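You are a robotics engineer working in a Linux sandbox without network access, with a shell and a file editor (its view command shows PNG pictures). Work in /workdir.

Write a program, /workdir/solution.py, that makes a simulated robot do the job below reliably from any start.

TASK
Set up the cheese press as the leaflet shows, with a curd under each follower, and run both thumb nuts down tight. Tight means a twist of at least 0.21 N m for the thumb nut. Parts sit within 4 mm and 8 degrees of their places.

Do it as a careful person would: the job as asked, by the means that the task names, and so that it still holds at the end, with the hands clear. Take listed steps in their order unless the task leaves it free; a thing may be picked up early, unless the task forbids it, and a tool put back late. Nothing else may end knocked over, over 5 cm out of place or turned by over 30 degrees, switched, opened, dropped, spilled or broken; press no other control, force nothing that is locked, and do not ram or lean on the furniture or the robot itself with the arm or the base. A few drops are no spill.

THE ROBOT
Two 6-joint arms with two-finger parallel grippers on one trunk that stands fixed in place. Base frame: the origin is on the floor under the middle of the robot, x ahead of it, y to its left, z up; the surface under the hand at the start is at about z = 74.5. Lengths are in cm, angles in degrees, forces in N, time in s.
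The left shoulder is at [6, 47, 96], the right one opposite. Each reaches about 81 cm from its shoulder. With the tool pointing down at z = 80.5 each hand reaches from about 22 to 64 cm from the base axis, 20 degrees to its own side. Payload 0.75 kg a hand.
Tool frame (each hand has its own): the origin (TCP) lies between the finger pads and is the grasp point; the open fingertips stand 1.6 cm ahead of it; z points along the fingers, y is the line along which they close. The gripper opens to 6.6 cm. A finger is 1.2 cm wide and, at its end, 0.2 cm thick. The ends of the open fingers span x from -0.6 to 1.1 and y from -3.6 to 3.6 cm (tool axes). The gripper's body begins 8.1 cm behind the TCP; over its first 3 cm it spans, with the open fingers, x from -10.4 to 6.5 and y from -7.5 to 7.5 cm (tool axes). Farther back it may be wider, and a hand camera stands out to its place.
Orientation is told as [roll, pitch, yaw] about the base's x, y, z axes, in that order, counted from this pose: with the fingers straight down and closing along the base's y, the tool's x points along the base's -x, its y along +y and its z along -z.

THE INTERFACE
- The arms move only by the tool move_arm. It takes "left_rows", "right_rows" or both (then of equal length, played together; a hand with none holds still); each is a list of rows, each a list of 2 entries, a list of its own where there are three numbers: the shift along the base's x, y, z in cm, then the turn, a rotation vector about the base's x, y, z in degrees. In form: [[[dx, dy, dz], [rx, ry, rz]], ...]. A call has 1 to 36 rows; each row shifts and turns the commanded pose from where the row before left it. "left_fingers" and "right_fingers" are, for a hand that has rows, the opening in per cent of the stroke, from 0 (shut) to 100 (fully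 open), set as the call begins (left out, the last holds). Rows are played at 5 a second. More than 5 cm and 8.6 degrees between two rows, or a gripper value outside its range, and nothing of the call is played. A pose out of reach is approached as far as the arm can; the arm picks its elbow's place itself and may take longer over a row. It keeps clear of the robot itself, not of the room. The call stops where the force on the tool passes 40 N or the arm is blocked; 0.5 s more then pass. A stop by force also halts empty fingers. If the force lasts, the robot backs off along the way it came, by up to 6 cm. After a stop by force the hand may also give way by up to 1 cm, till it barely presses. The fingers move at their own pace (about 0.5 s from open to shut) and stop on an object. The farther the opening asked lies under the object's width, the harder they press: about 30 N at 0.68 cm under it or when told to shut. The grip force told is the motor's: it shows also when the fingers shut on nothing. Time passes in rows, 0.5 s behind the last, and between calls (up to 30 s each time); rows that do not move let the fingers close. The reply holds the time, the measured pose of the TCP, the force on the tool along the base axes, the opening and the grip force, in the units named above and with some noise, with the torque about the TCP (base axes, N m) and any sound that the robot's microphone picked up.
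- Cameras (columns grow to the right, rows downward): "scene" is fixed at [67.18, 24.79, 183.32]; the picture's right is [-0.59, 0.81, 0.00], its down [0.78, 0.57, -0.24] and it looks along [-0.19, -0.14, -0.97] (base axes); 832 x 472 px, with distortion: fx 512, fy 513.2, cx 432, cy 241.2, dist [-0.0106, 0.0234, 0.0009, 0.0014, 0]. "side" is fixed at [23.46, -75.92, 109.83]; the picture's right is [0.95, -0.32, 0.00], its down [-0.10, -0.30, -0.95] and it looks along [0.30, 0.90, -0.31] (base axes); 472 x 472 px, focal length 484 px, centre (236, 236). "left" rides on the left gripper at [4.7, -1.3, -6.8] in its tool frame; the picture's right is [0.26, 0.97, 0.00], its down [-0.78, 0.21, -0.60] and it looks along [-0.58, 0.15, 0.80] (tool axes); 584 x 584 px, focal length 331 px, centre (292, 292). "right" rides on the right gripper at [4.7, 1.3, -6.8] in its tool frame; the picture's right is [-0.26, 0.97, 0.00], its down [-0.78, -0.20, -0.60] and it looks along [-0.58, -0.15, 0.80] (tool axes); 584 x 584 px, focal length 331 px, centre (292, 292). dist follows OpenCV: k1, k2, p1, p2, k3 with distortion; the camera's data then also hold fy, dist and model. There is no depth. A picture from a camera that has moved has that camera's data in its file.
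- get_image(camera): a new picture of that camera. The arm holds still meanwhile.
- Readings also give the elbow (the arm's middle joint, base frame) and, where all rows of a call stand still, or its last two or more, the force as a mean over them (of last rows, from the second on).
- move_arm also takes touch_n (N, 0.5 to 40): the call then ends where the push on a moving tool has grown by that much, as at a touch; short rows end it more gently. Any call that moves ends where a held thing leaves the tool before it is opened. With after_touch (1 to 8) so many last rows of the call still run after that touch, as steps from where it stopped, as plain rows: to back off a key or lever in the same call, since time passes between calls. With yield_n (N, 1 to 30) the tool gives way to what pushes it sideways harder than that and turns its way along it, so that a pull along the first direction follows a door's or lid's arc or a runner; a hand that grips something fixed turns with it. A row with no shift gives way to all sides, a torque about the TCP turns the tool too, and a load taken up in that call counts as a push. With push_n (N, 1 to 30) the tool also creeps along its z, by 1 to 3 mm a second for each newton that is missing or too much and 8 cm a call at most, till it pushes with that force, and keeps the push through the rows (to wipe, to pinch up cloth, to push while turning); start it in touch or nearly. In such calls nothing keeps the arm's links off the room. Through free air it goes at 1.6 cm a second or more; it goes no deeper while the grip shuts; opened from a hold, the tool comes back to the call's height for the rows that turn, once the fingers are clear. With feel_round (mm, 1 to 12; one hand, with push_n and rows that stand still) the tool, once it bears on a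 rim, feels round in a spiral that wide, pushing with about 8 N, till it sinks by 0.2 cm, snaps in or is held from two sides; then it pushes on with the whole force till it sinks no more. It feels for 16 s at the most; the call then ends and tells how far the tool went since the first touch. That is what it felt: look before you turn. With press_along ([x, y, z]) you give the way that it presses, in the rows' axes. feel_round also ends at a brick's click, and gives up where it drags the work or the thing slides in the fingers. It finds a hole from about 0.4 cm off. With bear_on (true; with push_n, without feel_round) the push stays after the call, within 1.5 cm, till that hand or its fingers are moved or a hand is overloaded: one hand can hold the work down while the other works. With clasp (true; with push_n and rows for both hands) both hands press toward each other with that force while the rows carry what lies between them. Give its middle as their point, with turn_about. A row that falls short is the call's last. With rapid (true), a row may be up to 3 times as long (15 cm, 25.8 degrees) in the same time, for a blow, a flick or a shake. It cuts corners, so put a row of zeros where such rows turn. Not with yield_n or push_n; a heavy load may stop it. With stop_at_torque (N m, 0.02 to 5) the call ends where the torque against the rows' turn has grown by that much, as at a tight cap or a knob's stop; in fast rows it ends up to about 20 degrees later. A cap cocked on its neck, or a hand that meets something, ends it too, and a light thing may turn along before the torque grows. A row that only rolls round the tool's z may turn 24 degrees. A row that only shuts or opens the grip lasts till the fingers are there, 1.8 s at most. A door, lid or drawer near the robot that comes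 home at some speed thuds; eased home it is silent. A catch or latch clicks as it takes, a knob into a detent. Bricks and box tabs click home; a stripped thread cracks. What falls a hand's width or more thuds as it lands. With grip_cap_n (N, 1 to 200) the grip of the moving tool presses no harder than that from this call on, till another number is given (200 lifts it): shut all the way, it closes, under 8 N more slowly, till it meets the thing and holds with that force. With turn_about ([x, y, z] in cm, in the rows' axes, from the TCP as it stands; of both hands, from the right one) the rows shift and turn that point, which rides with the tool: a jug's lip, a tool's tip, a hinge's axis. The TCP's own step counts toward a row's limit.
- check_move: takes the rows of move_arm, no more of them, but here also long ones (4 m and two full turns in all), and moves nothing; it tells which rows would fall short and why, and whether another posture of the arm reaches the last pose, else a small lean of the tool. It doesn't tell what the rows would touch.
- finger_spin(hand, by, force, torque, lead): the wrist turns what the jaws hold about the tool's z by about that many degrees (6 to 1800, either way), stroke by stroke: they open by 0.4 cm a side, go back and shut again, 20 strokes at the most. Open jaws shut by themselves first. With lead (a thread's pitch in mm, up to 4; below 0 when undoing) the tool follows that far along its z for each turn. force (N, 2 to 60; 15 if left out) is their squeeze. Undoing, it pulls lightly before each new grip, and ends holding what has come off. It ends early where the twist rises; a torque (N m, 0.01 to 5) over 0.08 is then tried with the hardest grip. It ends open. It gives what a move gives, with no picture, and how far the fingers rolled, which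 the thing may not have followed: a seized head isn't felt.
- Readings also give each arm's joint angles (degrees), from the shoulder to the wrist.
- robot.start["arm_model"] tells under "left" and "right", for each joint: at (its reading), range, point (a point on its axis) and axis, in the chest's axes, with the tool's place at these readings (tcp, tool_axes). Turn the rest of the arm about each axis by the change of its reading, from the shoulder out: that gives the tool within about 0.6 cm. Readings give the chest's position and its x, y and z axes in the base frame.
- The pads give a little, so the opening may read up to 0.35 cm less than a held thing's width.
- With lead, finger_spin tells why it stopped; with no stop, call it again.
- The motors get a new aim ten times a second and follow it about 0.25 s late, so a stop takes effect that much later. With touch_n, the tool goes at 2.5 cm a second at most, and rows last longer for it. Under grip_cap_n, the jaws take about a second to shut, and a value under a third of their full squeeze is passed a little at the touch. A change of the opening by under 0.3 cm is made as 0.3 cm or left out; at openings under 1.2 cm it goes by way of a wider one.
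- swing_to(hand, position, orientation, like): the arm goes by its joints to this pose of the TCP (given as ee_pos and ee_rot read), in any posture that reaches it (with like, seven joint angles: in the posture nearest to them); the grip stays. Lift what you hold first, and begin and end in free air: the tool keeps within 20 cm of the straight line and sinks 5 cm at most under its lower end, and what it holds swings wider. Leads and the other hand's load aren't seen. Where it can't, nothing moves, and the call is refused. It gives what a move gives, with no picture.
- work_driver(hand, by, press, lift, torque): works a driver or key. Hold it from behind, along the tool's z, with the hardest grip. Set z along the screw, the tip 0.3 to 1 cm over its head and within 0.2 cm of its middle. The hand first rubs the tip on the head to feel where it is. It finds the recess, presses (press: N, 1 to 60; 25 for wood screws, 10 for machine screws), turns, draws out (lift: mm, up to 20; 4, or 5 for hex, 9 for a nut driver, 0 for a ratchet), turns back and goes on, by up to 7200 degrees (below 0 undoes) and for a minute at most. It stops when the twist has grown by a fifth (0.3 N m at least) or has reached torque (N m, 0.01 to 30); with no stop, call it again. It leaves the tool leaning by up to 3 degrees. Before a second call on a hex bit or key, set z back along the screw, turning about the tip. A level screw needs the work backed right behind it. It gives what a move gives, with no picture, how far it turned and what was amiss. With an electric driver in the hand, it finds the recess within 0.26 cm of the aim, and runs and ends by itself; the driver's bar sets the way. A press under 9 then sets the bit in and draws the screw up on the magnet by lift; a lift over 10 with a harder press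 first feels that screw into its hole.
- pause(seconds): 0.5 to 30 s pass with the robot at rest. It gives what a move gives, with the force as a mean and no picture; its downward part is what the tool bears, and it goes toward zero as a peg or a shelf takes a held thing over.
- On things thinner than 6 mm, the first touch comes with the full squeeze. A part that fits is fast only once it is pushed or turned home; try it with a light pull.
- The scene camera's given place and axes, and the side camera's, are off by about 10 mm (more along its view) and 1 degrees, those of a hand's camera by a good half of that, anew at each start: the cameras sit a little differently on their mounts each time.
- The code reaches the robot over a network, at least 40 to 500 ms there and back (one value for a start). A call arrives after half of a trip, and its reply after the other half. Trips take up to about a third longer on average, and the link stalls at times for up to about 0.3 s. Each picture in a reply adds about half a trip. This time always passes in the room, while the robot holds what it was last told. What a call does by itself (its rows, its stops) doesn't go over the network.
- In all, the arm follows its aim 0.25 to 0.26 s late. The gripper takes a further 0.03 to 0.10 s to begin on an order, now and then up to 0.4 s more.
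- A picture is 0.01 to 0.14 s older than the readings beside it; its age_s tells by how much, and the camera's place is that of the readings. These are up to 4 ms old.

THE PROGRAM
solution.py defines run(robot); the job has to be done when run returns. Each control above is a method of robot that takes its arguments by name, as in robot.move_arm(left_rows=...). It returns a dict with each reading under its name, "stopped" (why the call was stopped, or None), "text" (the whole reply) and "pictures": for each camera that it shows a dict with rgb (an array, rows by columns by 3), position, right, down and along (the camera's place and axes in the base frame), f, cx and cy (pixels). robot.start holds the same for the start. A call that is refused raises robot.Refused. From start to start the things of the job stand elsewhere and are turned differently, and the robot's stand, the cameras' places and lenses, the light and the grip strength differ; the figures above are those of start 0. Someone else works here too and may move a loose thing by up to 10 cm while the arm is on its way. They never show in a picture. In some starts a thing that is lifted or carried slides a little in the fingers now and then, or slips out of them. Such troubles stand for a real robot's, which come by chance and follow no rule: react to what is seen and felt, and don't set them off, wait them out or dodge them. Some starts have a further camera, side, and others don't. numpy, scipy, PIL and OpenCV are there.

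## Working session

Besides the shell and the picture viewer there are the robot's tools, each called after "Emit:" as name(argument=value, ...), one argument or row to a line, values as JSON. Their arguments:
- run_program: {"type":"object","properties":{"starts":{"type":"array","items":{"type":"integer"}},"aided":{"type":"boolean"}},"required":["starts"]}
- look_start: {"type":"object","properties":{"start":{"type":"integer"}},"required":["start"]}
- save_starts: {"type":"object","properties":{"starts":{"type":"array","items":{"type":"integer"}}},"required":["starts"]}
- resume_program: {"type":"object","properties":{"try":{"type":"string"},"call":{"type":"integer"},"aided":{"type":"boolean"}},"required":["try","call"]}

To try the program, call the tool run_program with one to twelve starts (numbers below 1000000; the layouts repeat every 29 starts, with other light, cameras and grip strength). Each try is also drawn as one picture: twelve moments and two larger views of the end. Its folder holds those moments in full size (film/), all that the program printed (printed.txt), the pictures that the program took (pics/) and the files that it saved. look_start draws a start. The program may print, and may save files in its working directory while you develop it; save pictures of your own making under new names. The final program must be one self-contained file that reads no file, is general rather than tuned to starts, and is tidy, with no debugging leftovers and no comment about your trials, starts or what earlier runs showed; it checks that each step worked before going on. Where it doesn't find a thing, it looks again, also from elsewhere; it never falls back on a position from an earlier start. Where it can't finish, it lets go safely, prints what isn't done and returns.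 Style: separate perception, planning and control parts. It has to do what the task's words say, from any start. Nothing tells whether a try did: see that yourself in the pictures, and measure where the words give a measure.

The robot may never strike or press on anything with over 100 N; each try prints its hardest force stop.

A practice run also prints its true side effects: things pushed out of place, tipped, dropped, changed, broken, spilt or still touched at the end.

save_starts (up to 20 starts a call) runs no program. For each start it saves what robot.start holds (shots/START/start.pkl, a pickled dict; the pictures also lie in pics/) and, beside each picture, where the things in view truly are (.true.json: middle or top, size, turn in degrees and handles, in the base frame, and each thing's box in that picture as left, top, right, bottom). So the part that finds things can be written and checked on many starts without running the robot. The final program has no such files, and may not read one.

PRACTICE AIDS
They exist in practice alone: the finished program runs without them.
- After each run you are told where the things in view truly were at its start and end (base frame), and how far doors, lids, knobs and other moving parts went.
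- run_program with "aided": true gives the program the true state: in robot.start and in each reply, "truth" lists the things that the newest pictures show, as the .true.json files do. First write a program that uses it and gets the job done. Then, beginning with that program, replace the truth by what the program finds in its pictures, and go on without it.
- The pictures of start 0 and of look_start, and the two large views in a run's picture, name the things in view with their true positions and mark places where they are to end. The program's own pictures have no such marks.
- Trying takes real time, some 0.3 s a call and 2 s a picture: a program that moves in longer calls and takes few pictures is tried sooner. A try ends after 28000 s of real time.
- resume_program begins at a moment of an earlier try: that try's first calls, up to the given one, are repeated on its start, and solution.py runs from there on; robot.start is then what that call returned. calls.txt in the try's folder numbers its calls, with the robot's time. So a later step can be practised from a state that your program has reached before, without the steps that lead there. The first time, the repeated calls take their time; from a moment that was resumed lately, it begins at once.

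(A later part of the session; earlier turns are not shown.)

```bash
cd /workdir; ls; wc -l src/*; cat build.sh; cat src/90_dev.py
```

```text
S.py
__pycache__
build.sh
exp
mont.py
pics
plot.py
resume.txt
runs
shots
solution.py
src
start0
tr.py
v
   158 src/00_geometry.py
   256 src/10_shapes.py
   219 src/20_calibration.py
   124 src/25_fit.py
   253 src/30_search.py
   369 src/40_planning.py
    85 src/45_base.py
   183 src/50_control.py
   269 src/60_skills.py
   117 src/70_job.py
   106 src/90_dev.py
  2139 total
#!/bin/bash
# ./build.sh            -> final file
# ./build.sh dev        -> final + harness
# ./build.sh exp/x.py   -> library parts + experiment + harness
cd /workdir
LIB=$(ls src/[0-5]*.py)
if [ -z "$1" ]; then cat $LIB src/[6-8]*.py > solution.py
elif [ "$1" = dev ]; then cat $LIB src/[6-8]*.py src/90_dev.py > solution.py
else cat $LIB $(ls src/[6-8]*.py 2>/dev/null) "$1" src/90_dev.py > solution.py; fi
cat $LIB $(ls src/[6-8]*.py 2>/dev/null) > S.py
python -m py_compile solution.py && wc -l solution.py


# ---------------- practice harness (not part of the final program) ----------------
import pickle as _pickle, time as _time, traceback as _tb, os as _os, glob as _glob, copy as _copy
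np.set_printoptions(precision=2, suppress=True, linewidth=200)
_LOGF = open("dev.txt", "w")
def dbg(*a): print(*a, file=_LOGF, flush=True)
class _Spy:
    def __init__(s, robot): s._r = robot; s.start = robot.start; s.Refused = robot.Refused; s.log = []; s.truth = robot.start.get("truth"); s.time = robot.start.get("time", 0); s.pics = 0; s.offset = 0
    def _strip(s, o):
        d = dict(o); d["pictures"] = {c: {k: v for k, v in p.items() if k != "rgb"} for c, p in o.get("pictures", {}).items()}
        return d
    def __getattr__(s, name):
        f = getattr(s._r, name)
        def call(**k):
            try: o = f(**k)
            except s.Refused as e: dbg("REFUSED", name, e); raise
            s.log.append((name, k, s._strip(o)))
            if o.get("truth"): s.truth = o["truth"]
            s.time = o.get("time", s.time)
            extra = {a: b for a, b in o.items() if not a.startswith(("left_", "right_", "chest", "left joints", "right joints")) and a not in ("text", "time", "pictures", "truth", "stopped", "taken")}
            if o.get("stopped") or extra: dbg("  !call", len(s.log), name, "t", s.time, "stopped:", o.get("stopped"), extra or "")
            return o
        return call
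def _registry():
    reg = {k: v for k, v in globals().items() if isinstance(v, (Kind, type)) and not k.startswith("_")}
    reg.update({k + ".shape": v.shape for k, v in reg.items() if isinstance(v, Kind)}); reg["SPY"] = SPY; reg["REFUSED"] = SPY.Refused
    return reg
def _dump(obj, name):
    ids = {id(v): k for k, v in _registry().items() if getattr(v, "__module__", "") != "builtins" and (not isinstance(v, type) or v.__module__ == Pose.__module__) or k == "REFUSED"}
    class P(_pickle.Pickler):
        def persistent_id(s, o): return ids.get(id(o))
    with open(name, "wb") as f: P(f).dump(obj)
def _load(name):
    reg = _registry()
    class U(_pickle.Unpickler):
        def persistent_load(s, k): return reg[k]
    return U(open(name, "rb")).load()
def _wrap(owner, name, after=None, before=None):
    f = owner[name] if isinstance(owner, dict) else getattr(owner, name)
    def g(*a, **k):
        memo = before(*a, **k) if before else None
        r = f(*a, **k)
        if after: after(r, memo, *a, **k)
        return r
    owner.__setitem__(name, g) if isinstance(owner, dict) else setattr(owner, name, g)
def _tag(): return "[%d %.0fs]" % (len(SPY.log), SPY.time)
_FITS = []
def _light(v): w = _copy.copy(v); w.rgb = None; return w
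def _refit_after(r, memo, thing, doubt, views, others, need):
    d = thing.middle - memo(thing.shape.middle)
    dbg("    fit#%d %-9s n%d sup %.2f moved %s turned %s tilt %.1f at %s%s" % (len(_FITS), thing.kind.name, len(views), thing.support, d, rotation_vector(thing.pose.R @ memo.R.T).round(1), thing.pose.tilt, thing.middle, "" if r else " FAILED"))
    _FITS.append((thing.kind, memo, thing.pose, [_light(v) for v in views], [_copy.copy(o) for o in others], doubt, None))
def _look_after(view, memo, rig, arm): SPY.pics += 1; view.index = len(SPY.log)
def _settle_after(r, memo, rig, arm, goal, points, tolerance):
    dbg("    settle %s: %d calls, miss %.2f -> %.2f off %s rot %s" % (arm.hand, len(SPY.log) - memo[0], memo[1], norm(arm.miss(arm.told, goal, points)[:-3]), (arm.tool(points) - goal(points)).mean(0), rotation_vector(arm.tool.R @ goal.R.T).round(1)))
_PLAYS = []
def _play_after(r, memo, rig, paths, free=True, **o):
    for arm, path in paths.items():
        _PLAYS.append((arm.hand, free, bool(arm.load), memo[arm.hand][0], path, memo[arm.hand][1], arm.told, len(SPY.log)))
        t = arm.eye.tool(path[-1])
        if not free or norm(arm.tool.p - t.p) > 0.45: dbg("    play %s %s rows %d free %s at %s off %s F %s" % (_tag(), arm.hand, len(path), free, arm.tool.p, arm.tool.p - t.p, rig.reply.get(arm.hand + "_contact_force")))
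def _step_before(job, *a):
    job.calls = SPY.offset + len(SPY.log)
    _dump(job, "ck_%d.pkl" % job.calls); dbg("checkpoint", job.calls, "time", SPY.time, "cpu %.0f" % _time.process_time())
def _bearings_after(r, memo, job):
    for t in job.worker.scene.things: dbg("  %-14s %s yaw %.0f tilt %.0f sup %.2f" % (t.kind.name, t.middle, t.pose.yaw, t.pose.tilt, getattr(t, "support", 0)))
    dbg("  table", job.worker.scene.table.min_bound, job.worker.scene.table.max_bound)
    for e in job.rig.eyes: dbg("  errors", e.errors)
def _hold(t): return "%s lean %.0f roll %.0f p %s" % (t.thing.kind.name, 180 - t.hold.tilt, np.degrees(np.arcsin(t.hold.R[2, 1])), t.hold.p)
_G = globals()
_wrap(_G, "refit", _refit_after, lambda thing, *a, **k: thing.pose)
_wrap(_G, "calibrate", lambda r, m, views: (dbg("calibrate", r), _dump([_light(v) for v in views], "survey_%d.pkl" % len(SPY.log))))
_wrap(Rig, "look", _look_after)
_wrap(Rig, "play", _play_after, lambda rig, paths, *a, **k: {arm.hand: (arm.told, arm.commands(p)[1]) for arm, p in paths.items()})
_wrap(Rig, "settle", _settle_after, lambda rig, arm, goal, points, tolerance: (len(SPY.log), norm(arm.miss(arm.told, goal, points)[:-3])))
_wrap(Worker, "reach", before=lambda w, t: dbg(_tag(), "REACH", w.arm_of(t.eye).hand, _hold(t), "cost %.1f tool tilt %.0f" % (t.cost, 180 - t.tool.tilt)))
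_wrap(Worker, "clench", lambda r, m, w, arms, kind: dbg("    width", [(a.opening, w.rig.reply[a.hand + "_finger_force"]) for a in arms]))
_wrap(Worker, "put", lambda r, m, w, c: dbg("    PUT off", c.seat.pose.local(c.take.thing.pose.p), "tilt %.1f" % c.take.thing.pose.tilt), lambda w, c: dbg(_tag(), "PUT", _hold(c.take), "to", c.seat.pose.p, "" if c.seat.host else "RELAY", "cost %.1f" % c.cost))
_wrap(Job, "next_step", before=_step_before)
_wrap(Job, "get_bearings", _bearings_after); _wrap(Job, "take_stock", _bearings_after, _step_before)
_wrap(Rig, "roll", lambda r, m, rig, arm, by, opening, *a, **k: dbg("    roll %.1f open %.1f -> j6 %.1f twist %.2f w %.2f F %s" % (by, opening, arm.told[5], r, arm.opening, rig.reply[arm.hand + "_contact_force"])))
_wrap(Worker, "tighten", lambda r, m, w, s: dbg("    TIGHT %.2f off" % r, s.pose.local(s.part.pose.p)), lambda w, s: dbg(_tag(), "TIGHTEN"))
_wrap(_G, "identify", lambda r, m, kind, pose, *a: dbg("    identify", kind.name, pose.p, "->", r and "%s %.2f" % (r.middle, r.support)))
def _setback_init(s, text): Exception.__init__(s, text); dbg(_tag(), "SETBACK", text); _save()
Setback.__init__ = _setback_init
def _save(): _pickle.dump((SPY._strip(SPY.start), SPY.log), open("log.pkl", "wb")); _dump(_FITS, "fits.pkl"); _dump(_PLAYS, "plays.pkl")
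def _resumed(robot):
    for line in open("/workdir/resume.txt").read().split():
        for ck in _glob.glob("/workdir/runs/%s/ck_*.pkl" % line):
            job = _load(ck)
            if -0.06 < robot.start["time"] - job.rig.reply["time"] < 2.5 and all(norm(np.subtract(job.rig.reply[h + "_ee_pos"], robot.start[h + "_ee_pos"])) < 0.4 for h in HANDS):
                dbg("resumed", ck); SPY.offset = job.calls
                for k, v in vars(Job(SPY)).items(): vars(job).setdefault(k, v)
                job.refusal = robot.Refused; return job
    raise RuntimeError("no checkpoint for time %s" % robot.start.get("time"))
_main = _G.get("experiment", lambda job: job.do())
def run(robot):
    global SPY
    SPY = _Spy(robot); t0 = _time.time()
    try: _main(_resumed(robot) if robot.start.get("time", 1) > 0 else Job(SPY))
    except Exception: dbg("\n".join(l for l in _tb.format_exc().splitlines() if "File" in l and " in g" not in l or not l.startswith(" "))); print(_tb.format_exc().splitlines()[-1])
    finally:
        dbg("real s", round(_time.time() - t0), "cpu", round(_time.process_time()), "sim", SPY.time, "pics", SPY.pics)
        _save()
Job.SETBACKS = 3
```

```bash
cd /workdir; cat src/70_job.py
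```

```text
# ======================================================================================
# THE JOB
# ======================================================================================

class Job:
    """Works through the leaflet, and takes stock anew after each setback."""

    SETBACKS, STEPS = 12, 45

    def __init__(self, robot):
        self.rig, self.worker, self.refusal = Rig(robot), None, robot.Refused
        self.laps, self.steps, self.tries, self.turned = 0, 0, 0, []

    def survey(self):
        """Pictures of the whole table."""
        arms, views = self.rig.arms, []
        for poses in zip(*[survey_poses(arm.kinematics, self.laps) for arm in arms]):
            self.rig.play({arm: arm.through([arm.told, arm.eye.told_joints(pose)], 3.6) for arm, pose in zip(arms, poses)})
            views += [self.rig.look(arm) for arm in arms]
        self.laps += 1
        return views

    def get_bearings(self):
        """Calibrates the arms and finds the table and all that is on it."""
        self.rig.anchor(*self.rig.arms)
        views = []
        for _ in range(3):
            views += self.survey()
            if calibrate(views) > 60:
                relief, things = Relief(views), []
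                for kind in KINDS:
                    things += search(kind, kind.count, views, relief, things)
                scene = Scene(relief.table(), things)
                if not scene.lacks():
                    things += fittings(scene.of(BOARD), scene.of(BAR)[0])
                    self.worker = Worker(self.rig, scene, leaflet_seats(scene.of(BASE)[0]))
                    return
        raise Setback("the parts are not all to be seen")

    def take_stock(self):
        """Checks what is known against new pictures, and looks for what is no longer where it was."""
        worker, scene, views = self.worker, self.worker.scene, []
        worker.free_hands()
        for _ in range(3):
            views += self.survey()
            relief = Relief(views)
            worker.carry_along(find_base_again(worker.seats[0].part, views, relief, scene.things))
            review(scene, worker.seats, views, relief)
            if not scene.lacks():
                return
        raise Setback(f"a {scene.lacks()[0].name} is not to be seen")

    def fill(self, seat):
        """Carries a part into a seat or nearer to it. With each try it ventures farther from the plan that seems best."""
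        worker, scene, eyes = self.worker, self.worker.scene, self.rig.eyes
        loose = scene.without(*[other.part for other in worker.seats]).of(seat.kind)
        choices, dice = [find_takes(scene, eyes, thing) for thing in loose], np.random.default_rng(self.steps)
        for take in itertools.chain(*choices):
            take.cost += max(self.tries - 1, 0) * dice.random()
        carry = plan_carry(scene, eyes, choices, seat)
        worker.clear_way_for(carry.take.eye)
        take = worker.pick(carry.take)
        carry = plan_direct(scene, [take], carry.seat)
        if carry.take is None:
            carry = plan_carry(scene, eyes, [[take]], seat)
        worker.put(carry)
        if seat.holds(take.thing):
            seat.part, self.tries = take.thing, 0

    def next_step(self):
        """Does what is due. The first nut is tried once more when the second is tight."""
        seats = self.worker.seats
        empty = [seat for seat in seats if not seat.part]
        self.steps, self.tries = self.steps + 1, self.tries + 1
        if not seats[1].part and base_awkwardness(self.rig.eyes, [seats[0].part.pose])[0] > 25:
            self.worker.move_base()
        elif empty:
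            self.fill(empty[0])
        else:
            self.turned.append(self.worker.tighten(seats[-2 + len(self.turned) % 2]))

    def left_to_do(self):
        if not self.worker:
            return ["the parts are not found, so nothing is set up"]
        missing = [f"a {seat.kind.name} is not in its place" for seat in self.worker.seats if not seat.part]
        return missing + ["the thumb nuts are not both known to be tight"] * (len(self.turned) < 3)

    def do(self):
        for setbacks in range(self.SETBACKS):
            try:
                if not self.worker:
                    self.get_bearings()
                elif setbacks:
                    self.take_stock()
                while self.left_to_do() and self.steps < self.STEPS:
                    self.next_step()
                break
            except (Setback, self.refusal) as setback:
                print(f"Setback: {setback}")
        self.stand_clear()
        if self.left_to_do():
            print("Not done: " + "; ".join(self.left_to_do()))
        else:
            print("The press is set up; the nuts bore {:.2f} and {:.2f} N m.".format(*self.turned[1:]))

    def stand_clear(self):
        for _ in range(3 if self.worker else 0):
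            try:
                return self.worker.free_hands()
            except (Setback, self.refusal) as setback:
                print(f"Setback: {setback}")


def run(robot):
    Job(robot).do()
```

```bash
cd /workdir; cat src/60_skills.py
```

```text
class Worker:
    """Carries out plans with the rig, checks them by eye and keeps the scene up to date."""

    def __init__(self, rig, scene, seats):
        self.rig, self.scene, self.seats = rig, scene, seats

    def arm_of(self, eye):
        return self.rig.arms[self.rig.eyes.index(eye)]

    def surroundings(self, arm, *but):
        """All that may be in an arm's way or in its camera's: the things and the other hand."""
        hands = [Thing(GRIPPER, other.tool) for other in self.rig.arms if other is not arm]
        return Scene(self.scene.table, self.scene.without(*but).things + hands)

    def travel(self, arm, goal, **options):
        load = arm.hold.local(arm.load.shape.skin[::len(arm.load.shape.skin) // 150 + 1]) if arm.load else ()
        route = plan_route(self.surroundings(arm, arm.load), arm.eye, arm.told, arm.eye.told_joints(goal), arm.opening, load)
        self.rig.play({arm: arm.through(route, 2.6 if arm.load else 3.6)}, **options)

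    def park(self, arm):
        rest = rest_pose(arm.kinematics)
        if norm(arm.tool.p - rest.p) > 4:
            self.travel(arm, rest)

    def measure(self, arm, thing, views, doubt=0.6, need=SEEN):
        """Measures a thing anew."""
        before = thing.pose
        if not refit(thing, Guess.resting(thing, doubt), views, self.surroundings(arm, thing).things, need):
            raise Setback(f"the {thing.kind.name} is not where it was")
        if thing.kind is BASE:
            self.carry_along(before)

    def carry_along(self, before):
        """What is seated in the press goes with the base, which stood at before."""
        for seat in self.seats[1:]:
            if seat.part:
                seat.part.pose = self.seats[0].part.pose @ before.inverse() @ seat.part.pose

    def measure_load(self, arm, view):
        """Sees how the load lies in the fingers."""
        seen = Thing(SQUEEZED_CURD if arm.load.kind is CURD else arm.load.kind, arm.load.pose)
        if not refit(seen, Guess.held(seen, arm.tool), [view], self.surroundings(arm, arm.load).things, GLIMPSED):
            raise Setback(f"the {seen.kind.name} is not in the fingers")
        arm.load.pose, arm.hold = seen.pose, seen.pose.inverse() @ arm.tool

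    def measure_seat(self, arm, seat, views, doubt=0.6):
        if seat.host:
            for host in dict.fromkeys([self.seats[0].part, seat.host.part]):
                self.measure(arm, host, views, doubt, GLIMPSED)

    def reach(self, take):
        """Brings the open fingers round a thing, looking at it twice on the way."""
        arm, grip, planned = self.arm_of(take.eye), GRIPS[take.thing.kind], take.tool
        self.rig.fingers([arm], Hand.OPEN)
        self.travel(arm, take.tool.backed(LOOK_BACK))
        views = [self.rig.look(arm)]
        self.measure(arm, take.thing, views)
        if span(planned, take.tool) > 2 or norm(planned.p - take.tool.p) > 0.8:
            raise Setback(f"the {take.thing.kind.name} has been moved")
        self.rig.move(arm, take.tool.backed(3.0))
        views.append(self.rig.look(arm))
        self.measure(arm, take.thing, views, 0.3)
        self.rig.fingers([arm], grip.opening)
        tips = np.array([(Hand.PAD_X, end * grip.width / 2, Hand.TIP) for end in ENDS])
        self.rig.move(arm, take.tool.backed(1.6), 1.0)
        self.rig.settle(arm, take.tool.backed(1.6), tips, 0.15)
        self.rig.move(arm, take.tool.shifted(-0.05 * Z), 0.6, free=False)
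        for _ in range(3):
            if norm(arm.tool(tips) - take.tool(tips)).max() > 0.25:
                self.rig.play({arm: [arm.told + arm.nudge(take.tool, tips)]}, free=False)
        if norm(arm.tool(tips) - take.tool(tips)).max() > 0.55:
            raise Setback(f"the fingers do not get round the {take.thing.kind.name}")

    def clench(self, arms, kind):
        grip = GRIPS[kind]
        self.rig.fingers(arms, 0, grip.force)
        for _ in range(3):
            if not grip.give and all(arm.opening < grip.width + 0.1 for arm in arms):
                break
            self.rig.call("pause", seconds=0.5)
        if not all(self.grips(arm, kind) for arm in arms):
            raise Setback(f"the fingers have missed the {kind.name}")

    @staticmethod
    def grips(arm, kind):
        """Whether the fingers stand as they do on a part of this kind."""
        grip = GRIPS[kind]
        return max(grip.width - grip.give - 0.6, 0.1) < arm.opening < grip.width - grip.give + 0.5

    def pick(self, take):
        """Takes a thing up and returns the take as it has turned out."""
        arm, thing = self.arm_of(take.eye), take.thing
        self.reach(take)
        self.clench([arm], thing.kind)
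        thing.pose = thing.pose @ take.turn
        off_centre = arm.tool.local(thing.pose(GRIPS[thing.kind].point * (0, 1, 1) + X * take.hold.p[0]))[1]
        arm.load, arm.hold = thing, thing.pose.inverse() @ arm.tool.shifted(off_centre * arm.tool.R[:, 1])
        self.lift(arm, 2.2)
        self.measure_load(arm, self.rig.look(arm))
        return Take(0, arm.eye, thing, Pose(), arm.hold, take.risk)

    def lift(self, arm, height):
        goal = arm.tool.shifted(height * Z)
        for _ in range(3):
            if goal.p[2] - arm.tool.p[2] > 0.6:
                self.rig.move(arm, goal, 0.8)

    def put(self, carry):
        """Brings the load into its seat, lets it go and sees where it has come to rest."""
        arm, seat, thing = self.arm_of(carry.take.eye), carry.seat, carry.take.thing

        def tool(height):
            return (seat.pose @ carry.turn).shifted(Z * height) @ arm.hold

        self.travel(arm, tool(seat.entry + HOVER))
        if seat.host:
            views = [self.rig.look(arm)]
            self.measure_load(arm, views[0])
            self.measure_seat(arm, seat, views)
            self.thread(arm, seat, tool, views)
        if seat.host and thing.kind is NUT:
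            self.rig.roll(arm, min(Arm.ROLL_END - arm.told[5], 270), 0)
        else:
            self.lower(arm, tool, seat.release(arm.hold))
        thing.pose = Pose((seat.pose @ carry.turn).p, thing.pose.R if thing.kind is NUT else (seat.pose @ carry.turn).R)
        self.let_go([arm], thing.kind)
        self.rig.move(arm, arm.tool.backed(LOOK_BACK), 1.3)
        self.rig.fingers([arm], Hand.OPEN)
        views = [self.rig.look(arm)]
        self.measure_seat(arm, seat, views, 0.4)
        self.measure(arm, thing, views)

    def lower(self, arm, tool, height):
        """Lowers the load to a height above its seat; tool gives the tool's pose for such a height."""
        for _ in range(2):
            if arm.tool.p[2] - tool(height).p[2] > 0.35:
                self.rig.move(arm, tool(height - 0.1), 0.7, free=False)

    def thread(self, arm, seat, tool, views):
        """Gets the load started in the mouth of its seat; tool gives the tool's pose for a height above the seat."""
        for attempt in range(5):
            self.rig.move(arm, tool(seat.entry + 0.9), 1.0)
            view = self.rig.look(arm)
            self.measure_load(arm, view)
            self.measure_seat(arm, seat, [views[0], view], 0.3)
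            ends = ENDS if seat.kind.period == OBLONG else (0,)
            mouth = arm.hold.local([X * end * 0.82 * seat.kind.shape.radius for end in ends])
            above = arm.eye.tool(arm.eye.told_joints(tool(seat.entry)) - 0.45 * Arm.SHOULDER)
            self.rig.move(arm, above, 1.0)
            self.rig.settle(arm, above, mouth, 0.05)
            depth = min(seat.entry - seat.drop, 0.8)
            fall = arm.tool.p[2] - tool(seat.entry - max(depth, 0.8)).p[2]
            rate = arm.tool.p[2] - arm.eye.tool(arm.told + Arm.SHOULDER).p[2]
            self.rig.play({arm: [arm.told + share * fall / rate * Arm.SHOULDER for share in (0.25, 0.5, 0.75, 1)]}, free=False)
            if arm.tool.p[2] < tool(seat.entry - 0.45 * depth).p[2]:
                return
        raise Setback(f"the {seat.kind.name} does not go into its place")

    def let_go(self, arms, kind):
        for arm in arms:
            arm.load = None
        self.rig.fingers(arms, GRIPS[kind].width + RELEASE)

    def tighten(self, seat):
        """Runs a nut down onto its spring, stroke by stroke, and returns the twist that it then bears."""
        nut, opening = seat.part, GRIPS[NUT].opening
        nut.pose = level_pose(nut.pose.p, nut.pose.yaw)
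        take = plan_turning(self.rig.eyes, nut)
        arm = self.clear_way_for(take.eye)
        self.reach(take)
        for _ in range(18):
            self.rig.roll(arm, -45 * ((Arm.ROLL_END + arm.told[5]) // 45), opening)
            start = arm.told[5]
            self.rig.roll(arm, 45 * ((Arm.ROLL_END - start) // 45), 0, 15, stop_at_torque=0.1)
            if not self.grips(arm, NUT):
                raise Setback("the fingers have missed the thumb nut")
            stopped = self.rig.reply["stopped"]
            self.rig.fingers([arm], opening)
            nut.pose = nut.pose.turned(-Z * (arm.told[5] - start)).shifted(-Z * PITCH * (arm.told[5] - start) / 360)
            if stopped:
                self.rig.anchor(arm)
            self.follow_nut(arm, seat, take.hold)
            twist = self.twist_home(arm) if stopped else 0
            if twist > TIGHT:
                break
        self.rig.move(arm, arm.tool.backed(LOOK_BACK), 1.3)
        self.rig.fingers([arm], Hand.OPEN)
        views = [self.rig.look(arm)]
        self.measure_seat(arm, seat, views, 0.4)
        self.measure(arm, nut, views)
        if twist <= TIGHT or nut.pose.p[2] > seat.pose.p[2] - NUT_TRAVEL + 0.4:
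            raise Setback("the thumb nut does not run down")
        return twist

    def follow_nut(self, arm, seat, hold):
        """Keeps the open fingers round a nut, which sinks and may drag the press a little."""
        nut, before = seat.part, seat.part.pose
        guess = Guess(nut.pose, 0.15, (1, 1, 12), NUT.shape.middle)
        if not refit(nut, guess, [self.rig.look(arm)], self.surroundings(arm, nut).things, GLIMPSED):
            raise Setback("the thumb nut is not between the fingers")
        for thing in [seat.part for seat in self.seats if seat.part not in (None, nut)]:
            thing.pose = thing.pose.shifted((nut.pose.p - before.p) * (1, 1, 0))
        goal = Pose(nut.pose.p + hold.p, swing(arm.tool.axis, -Z) @ arm.tool.R)
        for _ in range(2):
            if norm(goal.p - arm.tool.p) > 0.2:
                self.rig.play({arm: [arm.told + arm.nudge(goal, np.zeros((1, 3)))]}, free=False)

    def twist_home(self, arm):
        """Turns a nut on in small steps with the hardest grip. Returns the greatest twist beyond the wrist's friction."""
        opening = GRIPS[NUT].opening
        self.rig.roll(arm, -45 * (arm.told[5] > Arm.ROLL_END - 70) - 3, opening)
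        friction, twist, greatest, end = max(self.rig.roll(arm, 3, opening), 0.04), 0, 0, arm.told[5] + 55
        while greatest < 1.4 * TIGHT and arm.kinematics.joints(arm.command)[5] < end:
            twist = self.rig.roll(arm, np.clip(8 * (1.5 * TIGHT - twist), 0.7, 2), 0) - friction
            greatest = max(greatest, twist)
        self.rig.fingers([arm], opening)
        return greatest

    def clear_way_for(self, eye):
        """Parks the other arm and returns the one with this eye."""
        for arm in self.rig.arms:
            if arm.eye is not eye:
                self.park(arm)
        return self.arm_of(eye)

    def free_hands(self):
        """Gets the hands out of the work, and sets down what they still hold."""
        for arm in self.rig.arms:
            if arm.load and self.grips(arm, arm.load.kind):
                self.lift(arm, 2.2)
                self.put(plan_set_down(self.scene, Take(0, arm.eye, arm.load, Pose(), arm.hold, 0)))
            elif arm.load or self.surroundings(arm).clearance(arm.tool(Hand.points(arm.opening)[0])).min() < 2.5:
                self.scene.things = self.scene.without(arm.load).things
                arm.load = None
                self.rig.fingers([arm], min(arm.opening + RELEASE, Hand.OPEN))
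                self.rig.move(arm, arm.tool.backed(4), 1.0, free=False)
        for arm in self.rig.arms:
            self.park(arm)
        self.rig.fingers(self.rig.arms, Hand.OPEN)

    def move_base(self):
        """Lifts the base by its collars with both hands to where both can work on it."""
        base, arms = self.seats[0].part, self.rig.arms
        goal, lift, holds = plan_base_move(self.scene, self.rig.eyes, base)
        for arm, hold in zip(arms, holds):
            self.reach(Take(0, arm.eye, base, Pose(), hold, 0))
        self.clench(arms, BASE)
        start = level_pose(base.pose.p, base.pose.yaw)
        holds = [start.inverse() @ arm.tool for arm in arms]

        def follow(poses, free=True):
            self.rig.play({arm: [arm.eye.told_joints(pose @ hold) for pose in poses] for arm, hold in zip(arms, holds)}, free)

        try:
            for rows in (6, 2):
                follow([start.shifted(Z * lift * (1 - (rows - 2) / 4 * (1 - share))) for share in eased(rows)])
            follow(base_way(start, goal, lift, int(span(start, goal) / 1.4) + 8)[1:])
        finally:
            now = (arms[0].tool @ holds[0].inverse()).toward(arms[1].tool @ holds[1].inverse(), 0.5)
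            base.pose = level_pose([*now.p[:2], start.p[2]], now.yaw)
            follow([base.pose.shifted(Z * (lift - (lift + 0.5) * share)) for share in eased(2 * lift)
                    if lift - (lift + 0.5) * share < now.p[2] - start.p[2]] or [base.pose], free=False)
            self.let_go(arms, BASE)
        self.rig.play({arm: arm.line(arm.tool.backed(LOOK_BACK), 1.3) for arm in arms})
        self.rig.fingers(arms, Hand.OPEN)
        for arm in arms:
            self.measure(arm, base, [self.rig.look(arm)], 1.0)
```

```bash
cd /workdir; cat src/00_geometry.py src/10_shapes.py
```

```text
"""Sets up the cheese press: pan, molds, curds, followers, bar, springs, thumb nuts.

The file has five parts: geometry, perception, planning, control and the job itself.
Lengths are in cm, angles in degrees, places in the robot's base frame.
"""
import functools
import itertools

import cv2
import numpy as np
from scipy.interpolate import interp1d
from scipy.sparse import coo_matrix
from scipy.sparse.csgraph import connected_components
from scipy.spatial import ConvexHull
from scipy.spatial.distance import cdist
from scipy.spatial.transform import Rotation

# ======================================================================================
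# GEOMETRY: poses, the arms' kinematics and the shapes of the parts
# ======================================================================================

X, Y, Z = np.eye(3)
HANDS = ("left", "right")
TABLE_Z = 74.5


def vec(*values):
    return np.array(values, float)


def norm(v):
    return np.linalg.norm(v, axis=-1)


def unit(v):
    return v / np.maximum(norm(v), 1e-9)[..., None]


def rotation(vector):
    """The matrix of a rotation vector."""
    return cv2.Rodrigues(np.radians(np.asarray(vector, float)))[0]


def rotation_vector(matrix):
    return Rotation.from_matrix(matrix).as_rotvec(degrees=True)


def angle_between(a, b):
    return np.degrees(np.arccos(np.clip(unit(a) @ unit(b), -1, 1)))


def azimuth(v):
    return np.degrees(np.arctan2(v[1], v[0]))


def wrap(angle, period=360.0):
    return (angle + period / 2) % period - period / 2


def swing(a, b):
    """The shortest rotation that takes direction a to direction b."""
    axis = np.cross(a, b)
    if norm(axis) < 1e-6:
        axis = np.cross(a, X if abs(a[0]) < 0.8 else Y)
    return rotation(unit(axis) * angle_between(a, b))


class Pose:
    """A place p and a matrix R whose columns are the axes."""

    def __init__(self, p=(0, 0, 0), R=None):
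        self.p = np.array(p, float)
        self.R = np.eye(3) if R is None else R

    def __matmul__(self, other):
        return Pose(self.p + self.R @ other.p, self.R @ other.R)

    def __call__(self, points):
        return np.asarray(points) @ self.R.T + self.p

    def inverse(self):
        return Pose(-self.p @ self.R, self.R.T)

    def local(self, points):
        return (np.asarray(points) - self.p) @ self.R

    def shifted(self, step):
        return Pose(self.p + step, self.R)

    def turned(self, vector, about=None):
        turn = rotation(vector)
        about = self.p if about is None else about
        return Pose(about + turn @ (self.p - about), turn @ self.R)

    def backed(self, distance):
        return self.shifted(-distance * self.axis)

    def toward(self, other, share):
        turn = rotation(share * rotation_vector(other.R @ self.R.T))
        return Pose(self.p + share * (other.p - self.p), turn @ self.R)

    @property
    def axis(self):
        return self.R[:, 2]

    @property
    def yaw(self):
        return azimuth(self.R[:, 0])

    @property
    def tilt(self):
        return angle_between(self.axis, Z)


def level_pose(p, yaw=0.0):
    return Pose(p, rotation(Z * yaw))


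class Kinematics:
    """One arm. Joints: waist, shoulder, elbow, forearm roll, wrist pitch, wrist roll."""

    UPPER_ARM, UPPER_BEND, FOREARM, HAND = 30.585, 11.227, 30.0, 20.0
    LOW = vec(-170, -60, 23, -160, 15, -168)
    HIGH = vec(170, 68, 150, 160, 120, 168)

    def __init__(self, shoulder):
        self.shoulder = np.array(shoulder, float)

    def links(self, q):
        """The elbow, the wrist's centre and the tool's pose."""
        waist = rotation(Z * q[0])
        elbow = self.shoulder + self.UPPER_ARM * (waist @ rotation(Y * (q[1] + self.UPPER_BEND)))[:, 2]
        forearm = waist @ rotation(Y * (q[1] + q[2]))
        wrist = elbow + self.FOREARM * forearm[:, 2]
        R = forearm @ rotation(Z * q[3]) @ rotation(Y * q[4]) @ rotation(Z * q[5])
        return elbow, wrist, Pose(wrist + self.HAND * R[:, 2], R)

    def pose(self, q):
        return self.links(q)[2]

    def joints(self, pose):
        v = pose.p - self.HAND * pose.axis - self.shoulder
        a, b, d = self.UPPER_ARM, self.FOREARM, norm(v)
        to_wrist = np.degrees(np.arctan2(np.hypot(v[0], v[1]), v[2]))
        at_shoulder = np.degrees(np.arccos(np.clip((a * a + d * d - b * b) / (2 * a * d), -1, 1)))
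        at_elbow = np.degrees(np.arccos(np.clip((d * d - a * a - b * b) / (2 * a * b), -1, 1)))
        q = [azimuth(v), to_wrist - at_shoulder - self.UPPER_BEND, at_elbow + self.UPPER_BEND]
        W = (rotation(Z * q[0]) @ rotation(Y * (q[1] + q[2]))).T @ pose.R
        wrist = np.arctan2(W[1, 2], W[0, 2]), np.arccos(np.clip(W[2, 2], -1, 1)), np.arctan2(W[2, 1], -W[2, 0])
        return np.r_[q, np.degrees(wrist)]

    def allows(self, q):
        return bool(np.all(q >= self.LOW) and np.all(q <= self.HIGH))

    def facing(self, p, tilt=0.0, roll=0.0, lean=0.0):
        """A tool pose at p: down, tilted away from the shoulder, leaned sideways, rolled."""
        R = rotation(Z * azimuth(p - self.shoulder)) @ rotation(Y * (180 - tilt))
        return Pose(p, R @ rotation(X * lean) @ rotation(Z * roll))


class Solid:
    """A solid with one outline (r, z) all round its core, which is a point or a rectangle.

    The outline runs outward along the underside, up the flank and inward over the top.
    """

    GRID, MARGIN = 0.04, 2.0

    def __init__(self, outline, core=(0, 0), at=(0, 0), lobes=0, lobe_depth=0.0):
        self.outline, self.core, self.at = np.array(outline, float), np.array(core, float), vec(*at, 0)
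        self.lobes, self.lobe_depth = lobes, lobe_depth
        sides = np.diff(self.outline, axis=0)
        self.normals = unit(sides[:, ::-1] * [1, -1])
        self.low = vec(0, self.outline[:, 1].min() - self.MARGIN)
        self.high = self.outline.max(0) + self.MARGIN
        self.field = self.distance_field()

    def distance_field(self):
        r, z = (np.arange(a, b + 2 * self.GRID, self.GRID) for a, b in zip(self.low, self.high))
        grid = np.stack(np.meshgrid(r, z, indexing="ij"), -1)
        nearest, inside = np.full(grid.shape[:2], np.inf), np.zeros(grid.shape[:2], bool)
        for a, b in zip(self.outline, np.roll(self.outline, -1, 0)):
            if a[0] + b[0] > 0 and norm(b - a) > 0:
                share = np.clip((grid - a) @ (b - a) / norm(b - a) ** 2, 0, 1)
                nearest = np.minimum(nearest, norm(grid - a - share[..., None] * (b - a)))
            if a[1] != b[1]:
                spans = (a[1] > grid[..., 1]) != (b[1] > grid[..., 1])
                inside ^= spans & (grid[..., 0] < a[0] + (grid[..., 1] - a[1]) * (b[0] - a[0]) / (b[1] - a[1]))
        return np.where(inside, -nearest, nearest).astype(np.float32)

    def waviness(self, angle):
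        return 1 - self.lobe_depth * np.abs(np.sin(self.lobes * angle / 2)) ** 1.4

    def distance(self, points):
        """The distance of points from the surface, negative inside."""
        x, y = (np.maximum(np.abs(points[..., i] - self.at[i]) - self.core[i], 0) for i in (0, 1))
        r, z = np.sqrt(x * x + y * y), points[..., 2]
        if self.lobes:
            r = r / self.waviness(np.arctan2(y, x))
        near_r, near_z = np.minimum(r, self.high[0]), np.clip(z, self.low[1], self.high[1])
        cell = (near_r / self.GRID + 0.5).astype(int), ((near_z - self.low[1]) / self.GRID + 0.5).astype(int)
        return self.field[cell] + np.maximum(r - near_r, np.abs(z - near_z))

    def rim(self, r, z, spacing):
        """Points round the solid at one place of its outline, with outward and tangent directions."""
        if self.core.any():
            points, outward = [], []
            for out, along in ((X, Y), (-X, Y), (Y, X), (-Y, X)):
                half, across = self.core @ along[:2], self.core @ np.abs(out[:2])
                count = max(3, int(2 * half / spacing))
                steps = ((np.arange(count) + 0.5) * 2 / count - 1) * half
                points.append(steps[:, None] * along + (across + r) * out)
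                outward.append(np.tile(out, (count, 1)))
            points, outward = np.vstack(points), np.vstack(outward)
            return points + self.at + z * Z, outward, np.cross(Z, outward)
        count = max(10, int(2 * np.pi * r / spacing)) if not self.lobes else 6 * self.lobes
        angle = (np.arange(count) + 0.5) * 2 * np.pi / count
        outward = np.c_[np.cos(angle), np.sin(angle), 0 * angle]
        points = r * self.waviness(angle)[:, None] * outward
        return points + self.at + z * Z, outward, unit(np.roll(points, -1, 0) - np.roll(points, 1, 0))

    def creases(self, spacing):
        """For each corner of the outline: points, tangents, both faces' normals and the bend."""
        for (r, z), a, b in zip(self.outline[1:-1], self.normals, self.normals[1:]):
            points, outward, tangents = self.rim(r, z, spacing)
            bend = np.degrees(np.arctan2(a[0] * b[1] - a[1] * b[0], a @ b))
            yield points, tangents, a[0] * outward + a[1] * Z, b[0] * outward + b[1] * Z, np.full(len(points), bend)

    def flanks(self, spacing):
        """Places of the outline that can form a silhouette: rows of centre, r and normal."""
        for a, b, normal in zip(self.outline, self.outline[1:], self.normals):
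            if normal[0] > 0.3 and not self.core.any() and not self.lobes:
                count = int(norm(b - a) / spacing + 0.5)
                for share in (np.arange(count) + 0.5) / max(count, 1):
                    r, z = a + share * (b - a)
                    yield *(self.at + z * Z), r, *normal


class Shape:
    """A part: solids in a frame whose origin is the middle of its underside."""

    def __init__(self, solids, spacing, marks=()):
        self.solids = solids
        creases = [crease for solid in [*solids, *marks] for crease in solid.creases(spacing)]
        self.points, self.tangents, self.before, self.after, self.bend = map(np.concatenate, zip(*creases))
        self.flanks = np.array([row for solid in solids for row in solid.flanks(min(spacing, 0.5))]).reshape(-1, 6)
        self.height = max(solid.outline[:, 1].max() for solid in solids)
        self.middle = Z * self.height / 2
        self.radius = norm(self.points - self.middle).max()
        self.skin = np.vstack([solid.rim(r, z, 0.7)[0] for solid in solids for a, b in zip(solid.outline, solid.outline[1:])
                               for r, z in np.linspace(a, b, int(norm(b - a) / 0.7) + 1, endpoint=False)])

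    def distance(self, points):
        return np.min([solid.distance(points) for solid in self.solids], axis=0)

    def edges(self, eye):
        """Points and tangents of the edges that face an eye; some may lie behind other faces."""
        a, b = (np.einsum("ni,ni->n", normal, unit(eye - self.points)) > 0.02 for normal in (self.before, self.after))
        shown = np.where(self.bend > 30, a | b, np.where(self.bend < -30, a & b, (a != b) & (self.bend > 0)))
        points, tangents = [self.points[shown]], [self.tangents[shown]]
        centre, (r, out, up) = self.flanks[:, :3], self.flanks[:, 3:].T
        to_eye = eye - centre
        cosine = (r - up * to_eye[:, 2] / out) / np.maximum(norm(to_eye[:, :2]), 1e-6)
        for side in (-1, 1):
            angle = np.arctan2(to_eye[:, 1], to_eye[:, 0]) + side * np.arccos(np.clip(cosine, -1, 1))
            outward = np.c_[np.cos(angle), np.sin(angle), 0 * angle]
            points.append((centre + r[:, None] * outward)[np.abs(cosine) < 0.95])
            tangents.append((out[:, None] * Z - up[:, None] * outward)[np.abs(cosine) < 0.95])
        return np.vstack(points), np.vstack(tangents)


class Squashed(Shape):
    """A shape that is scaled along its axes."""

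    def __init__(self, shape, scale):
        super().__init__(shape.solids, 0.3)
        self.scale = vec(*scale)

    def distance(self, points):
        return super().distance(points / self.scale)

    def edges(self, eye):
        return [self.scale * part for part in super().edges(eye / self.scale)]


def block(length, width, z0, z1, at=(0, 0), corner=0.1):
    return Solid([(0, z0), (corner, z0), (corner, z1), (0, z1)], (length / 2 - corner, width / 2 - corner), at)


def bore(radius, at=(0, 0), depth=1.6):
    return Solid([(radius + 0.2, depth), (radius, depth), (radius, 0), (radius + 0.2, 0)], at=at)


ENDS = (-1, 1)
DECK, COLLAR_LOW, COLLAR_TOP, ROD_TOP, ROD_X, RING_X = 2.48, 10.4, 11.17, 17.6, 9.7, 3.69
PAN_FLOOR, MOLD_FLOOR = 0.34, 0.46
ROD = [(0, DECK), (0.68, DECK), (0.68, DECK + 0.7), (0.38, DECK + 0.7), (0.38, COLLAR_LOW), (1.0, COLLAR_LOW),
       (1.0, COLLAR_TOP), (0.38, COLLAR_TOP), (0.38, ROD_TOP - 0.1), (0.29, ROD_TOP), (0, ROD_TOP)]
PEG = [(0, DECK), (0.375, DECK), (0.375, DECK + 0.62), (0.15, DECK + 0.92), (0, DECK + 0.92)]
PEG_PLACES = [(a * x, b * y) for x, y in ((8.29, 2.8), (5.5, 4.99)) for a in ENDS for b in ENDS]
RING = [(3.47, PAN_FLOOR), (3.47, 1.2), (3.34, 1.2), (3.16, 1.0), (3.16, PAN_FLOOR)]
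TRAY = [(0, 0), (0.4, 0), (0.56, 0.2), (0.56, 1.63), (0.4, 1.63), (0.4, PAN_FLOOR), (0, PAN_FLOOR)]
ROUND, OBLONG = 0, 180


class Kind:
    """What is known of a part before it is seen.

    period is the turn about its axis that leaves it as it was (0: any). tone and its spread are
    the colour that it shows at the height core. leans are the tilts in which it may come to rest.
    """

    def __init__(self, name, count, shape, period, core=0.0, tone=None, spread=None, leans=(0,), reversible=False):
        self.name, self.count, self.shape, self.period, self.reversible = name, count, shape, period, reversible
        self.core, self.tone, self.spread, self.leans = Z * core, tone, spread, leans

    def attitudes(self):
        """The ways in which it may be turned at rest, as closely spaced as a search needs them."""
        if self.period >= OBLONG:
            return [rotation(Z * yaw) @ rotation(X * lean) for yaw in np.arange(0, self.period, 45 / min(self.shape.radius, 14))
                    for lean in self.leans]
        return [rotation(Z * yaw) @ rotation(X * lean) for lean in self.leans
                for yaw in range(0, 360 if lean % 180 else 1, 45 if lean > 30 else 60)]

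    def resting_poses(self):
        """Poses at x = y = 0: on the table, on a board or half on it."""
        lifts = (0,) if self.shape.radius > 14 else (0, 0.5, 1) if self.shape.radius < 10 else (0, 0.9, 1.8)
        return [Pose([*-(R @ self.shape.middle)[:2], TABLE_Z + lift - (self.shape.skin @ R[2]).min()], R)
                for R in self.attitudes() for lift in lifts]

    def symmetries(self, step=15, flips=True):
        """Poses, in its own frame, in which it looks the same."""
        turns = [level_pose(0 * Z, yaw) for yaw in range(0, 360, self.period or step)]
        over = Pose(Z * self.shape.height, rotation(X * 180))
        return turns + [over @ turn for turn in turns if flips and self.reversible]

    def nearest(self, pose, like):
        """Of the poses that look like pose, the one that is turned most like another."""
        pose = max((pose @ turn for turn in self.symmetries()), key=lambda same: np.trace(same.R @ like.R.T))
        return pose if self.period else Pose(pose.p, swing(like.axis, pose.axis) @ like.R)

    def squared(self, pose):
        """A pose that looks the same, is right way up if that is free, and has its y level if that is."""
        return self.nearest(pose, level_pose(pose.p, azimuth(pose.axis)).turned(np.cross(Z, pose.axis) * 60))


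BASE = Kind("base", 1, Shape([block(23.42, 12.92, 0.47, DECK)] + [Solid(ROD, at=(end * ROD_X, 0)) for end in ENDS]
                             + [Solid(PEG, at=place) for place in PEG_PLACES], 0.6),
            OBLONG, 2.0, (0.15, 0.35, 5.3), (0.08, 0.12, 0.3))
BOARD = Kind("board", 2, Shape([block(26.9, 27.9, 0, 1.0)], 1.2), OBLONG, 1.0, (0.18, 0.36, 4.9), (0.2, 0.3, 1.0))
RESTS = Kind("bar's rests", 1, Shape([block(1.0, 5.3, 1.0, 1.7, at=(end * 6, 10.3)) for end in ENDS], 1.2), 360)
PINS = Kind("springs' pins", 1, Shape([block(0.7, 0.7, 1.0, 2.4, at=(10, y)) for y in (-2, -9)], 1.2), 360)
LEAFLET = Kind("leaflet", 1, Shape([block(42, 29.7, 0, 0.3, at=(0, 11))], 1.5), 360, 0.15, (0.05, 0.1, 5.4), (0.1, 0.12, 0.4), (60,))
PAN = Kind("whey pan", 1, Shape([Solid(TRAY, (7.14, 3.86))] + [Solid(RING, at=(end * RING_X, 0)) for end in ENDS], 0.7),
           OBLONG, 0.3, (0.07, 0.09, 4.95), (0.07, 0.1, 0.4))
MOLD = Kind("mold", 2, Shape([Solid([(0, 0), (2.8, 0), (3.1, 0.32), (3.1, 6), (2.79, 6), (2.8, MOLD_FLOOR), (0, MOLD_FLOOR)])], 0.45),
            ROUND, 3.0, (0.14, 0.21, 4.6), (0.08, 0.11, 0.45), (0, 14, 90))
CURD = Kind("curd", 2, Shape([Solid([(0, 0), (2.34, 0), (2.61, 0.52), (2.64, 2), (2.61, 3.48), (2.34, 4), (0, 4)])], 0.3),
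            ROUND, 2.0, (0.04, 0.17, 5.4), (0.07, 0.15, 0.25), (0, 18, 90), reversible=True)
SQUEEZED_CURD = Kind("curd", 2, Squashed(CURD.shape, (1, 0.88, 1)), ROUND, reversible=True)
FOLLOWER = Kind("follower", 2, Shape([Solid([(0, 0), (2.6, 0), (2.75, 0.15), (2.75, 0.88), (2.66, 1.0), (1.3, 1.0), (1.3, 4.33),
                                             (1.15, 4.5), (0, 4.5)])], 0.35),
                ROUND, 0.8, (0.38, 0.62, 4.6), (0.14, 0.2, 0.45), (0, 17, 112))
BAR = Kind("bar", 1, Shape([block(23.4, 3.38, 0, 1.6)], 0.6, marks=[bore(0.48, (end * ROD_X, 0)) for end in ENDS]),
           OBLONG, 0.8, (0.48, 0.43, 4.4), (0.22, 0.25, 0.4), reversible=True)
SPRING = Kind("spring", 2, Shape([Solid([(0.92, 1.5), (0.92, 2.7), (0.98, 3), (0.44, 3), (0.44, 0), (0.98, 0), (0.92, 0.3), (0.92, 1.5)])], 0.15),
              ROUND, 1.5, (-0.25, -0.41, 4.25), (0.15, 0.17, 0.45), (0, 90), reversible=True)
NUT = Kind("thumb nut", 2, Shape([Solid([(0, 0.56), (1.59, 0.56), (1.59, 1.6), (0, 1.6)], lobes=8, lobe_depth=0.096),
                                  Solid([(0, 0), (0.8, 0), (0.8, 0.9), (0, 0.9)])], 0.2, marks=[bore(0.44)]),
           45, 0.8, (0.13, 0.11, 3.75), (0.1, 0.11, 0.45), (0, 20, 45, 180))
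KINDS = (BASE, BOARD, LEAFLET, PAN, MOLD, CURD, FOLLOWER, BAR, SPRING, NUT)


def box_points(low, high, spacing):
    grid = np.stack(np.meshgrid(*[np.linspace(a, b, int((b - a) / spacing) + 2) for a, b in zip(low, high)]), -1).reshape(-1, 3)
    return grid[np.any((grid == low) | (grid == high), axis=1)]


class Hand:
    """The gripper in the tool frame: two wedge fingers, the rail with its cameras, the wrist."""

    TIP, PAD_X, OPEN = 1.6, 0.3, 6.6
    DOWN = np.diag([-1.0, 1, -1])
    SECTIONS = np.array([(-7.2, -2.4, 2.4, 0.7, 3.4), (-5.3, -3.0, 3.0, 0.55, 3.0), (-2.7, -2.05, 2.05, 0.35, 2.5), (TIP, -0.2, 0.9, 0, 0.2)])
    FINGER = np.array([point for z, x0, x1, y0, y1 in interp1d(SECTIONS[:, 0], SECTIONS, axis=0)(TIP - np.linspace(0, 2.96, 14) ** 2)
                       for point in box_points((x0, y0, z), (x1, y1, z), 0.9)[::2]])
    FINGER_FACES = ConvexHull([(x, y, z) for z, x0, x1, y0, y1 in SECTIONS for x in (x0, x1) for y in (y0, y1)]).equations
    BOXES = np.array([((-3.5, -7.5, -11), (3.5, 7.5, -7.2)), ((3.5, -3, -9.5), (6.5, 3, -6.3)),
                      ((-12.5, -3, -15), (-3.5, 3, -9.3)), ((-4, -4, -22), (4, 4, -11))])
    BODY = np.vstack([box_points(low, high, 1.3) for low, high in BOXES])
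    SHAPE = Shape([block(*(high - low)[:2], low[2], high[2], (low + high)[:2] / 2) for low, high in BOXES] + [block(5, 11, -7.2, TIP)], 2)

    @classmethod
    def points(cls, opening):
        """Points all over the hand, and the room that each of them needs."""
        finger = cls.FINGER + Y * opening / 2
        points = np.vstack([finger, finger * (1, -1, 1), cls.BODY])
        return points, np.minimum(0.08 + 0.085 * (cls.TIP - points[:, 2]), 0.75)

    @classmethod
    def hides(cls, eye, points, opening, margin=0.12):
        """Which points, given in the tool frame, lie behind a finger for this eye."""
        hidden = np.zeros(len(points), bool)
        for side in ENDS:
            mirror, root = vec(1, side, 1), Y * opening / 2
            start, rays = eye * mirror - root, (points - eye) * mirror
            speed = rays @ cls.FINGER_FACES[:, :3].T
            time = (margin - cls.FINGER_FACES @ [*start, 1]) / np.where(np.abs(speed) < 1e-9, 1e-9, speed)
            enter, leave = np.where(speed < 0, time, 0).max(1), np.where(speed >= 0, time, 1).min(1)
            hidden |= np.maximum(enter, 0) < np.minimum(leave, 1)
        return hidden


GRIPPER = Kind("hand", 2, Hand.SHAPE, 360)
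```

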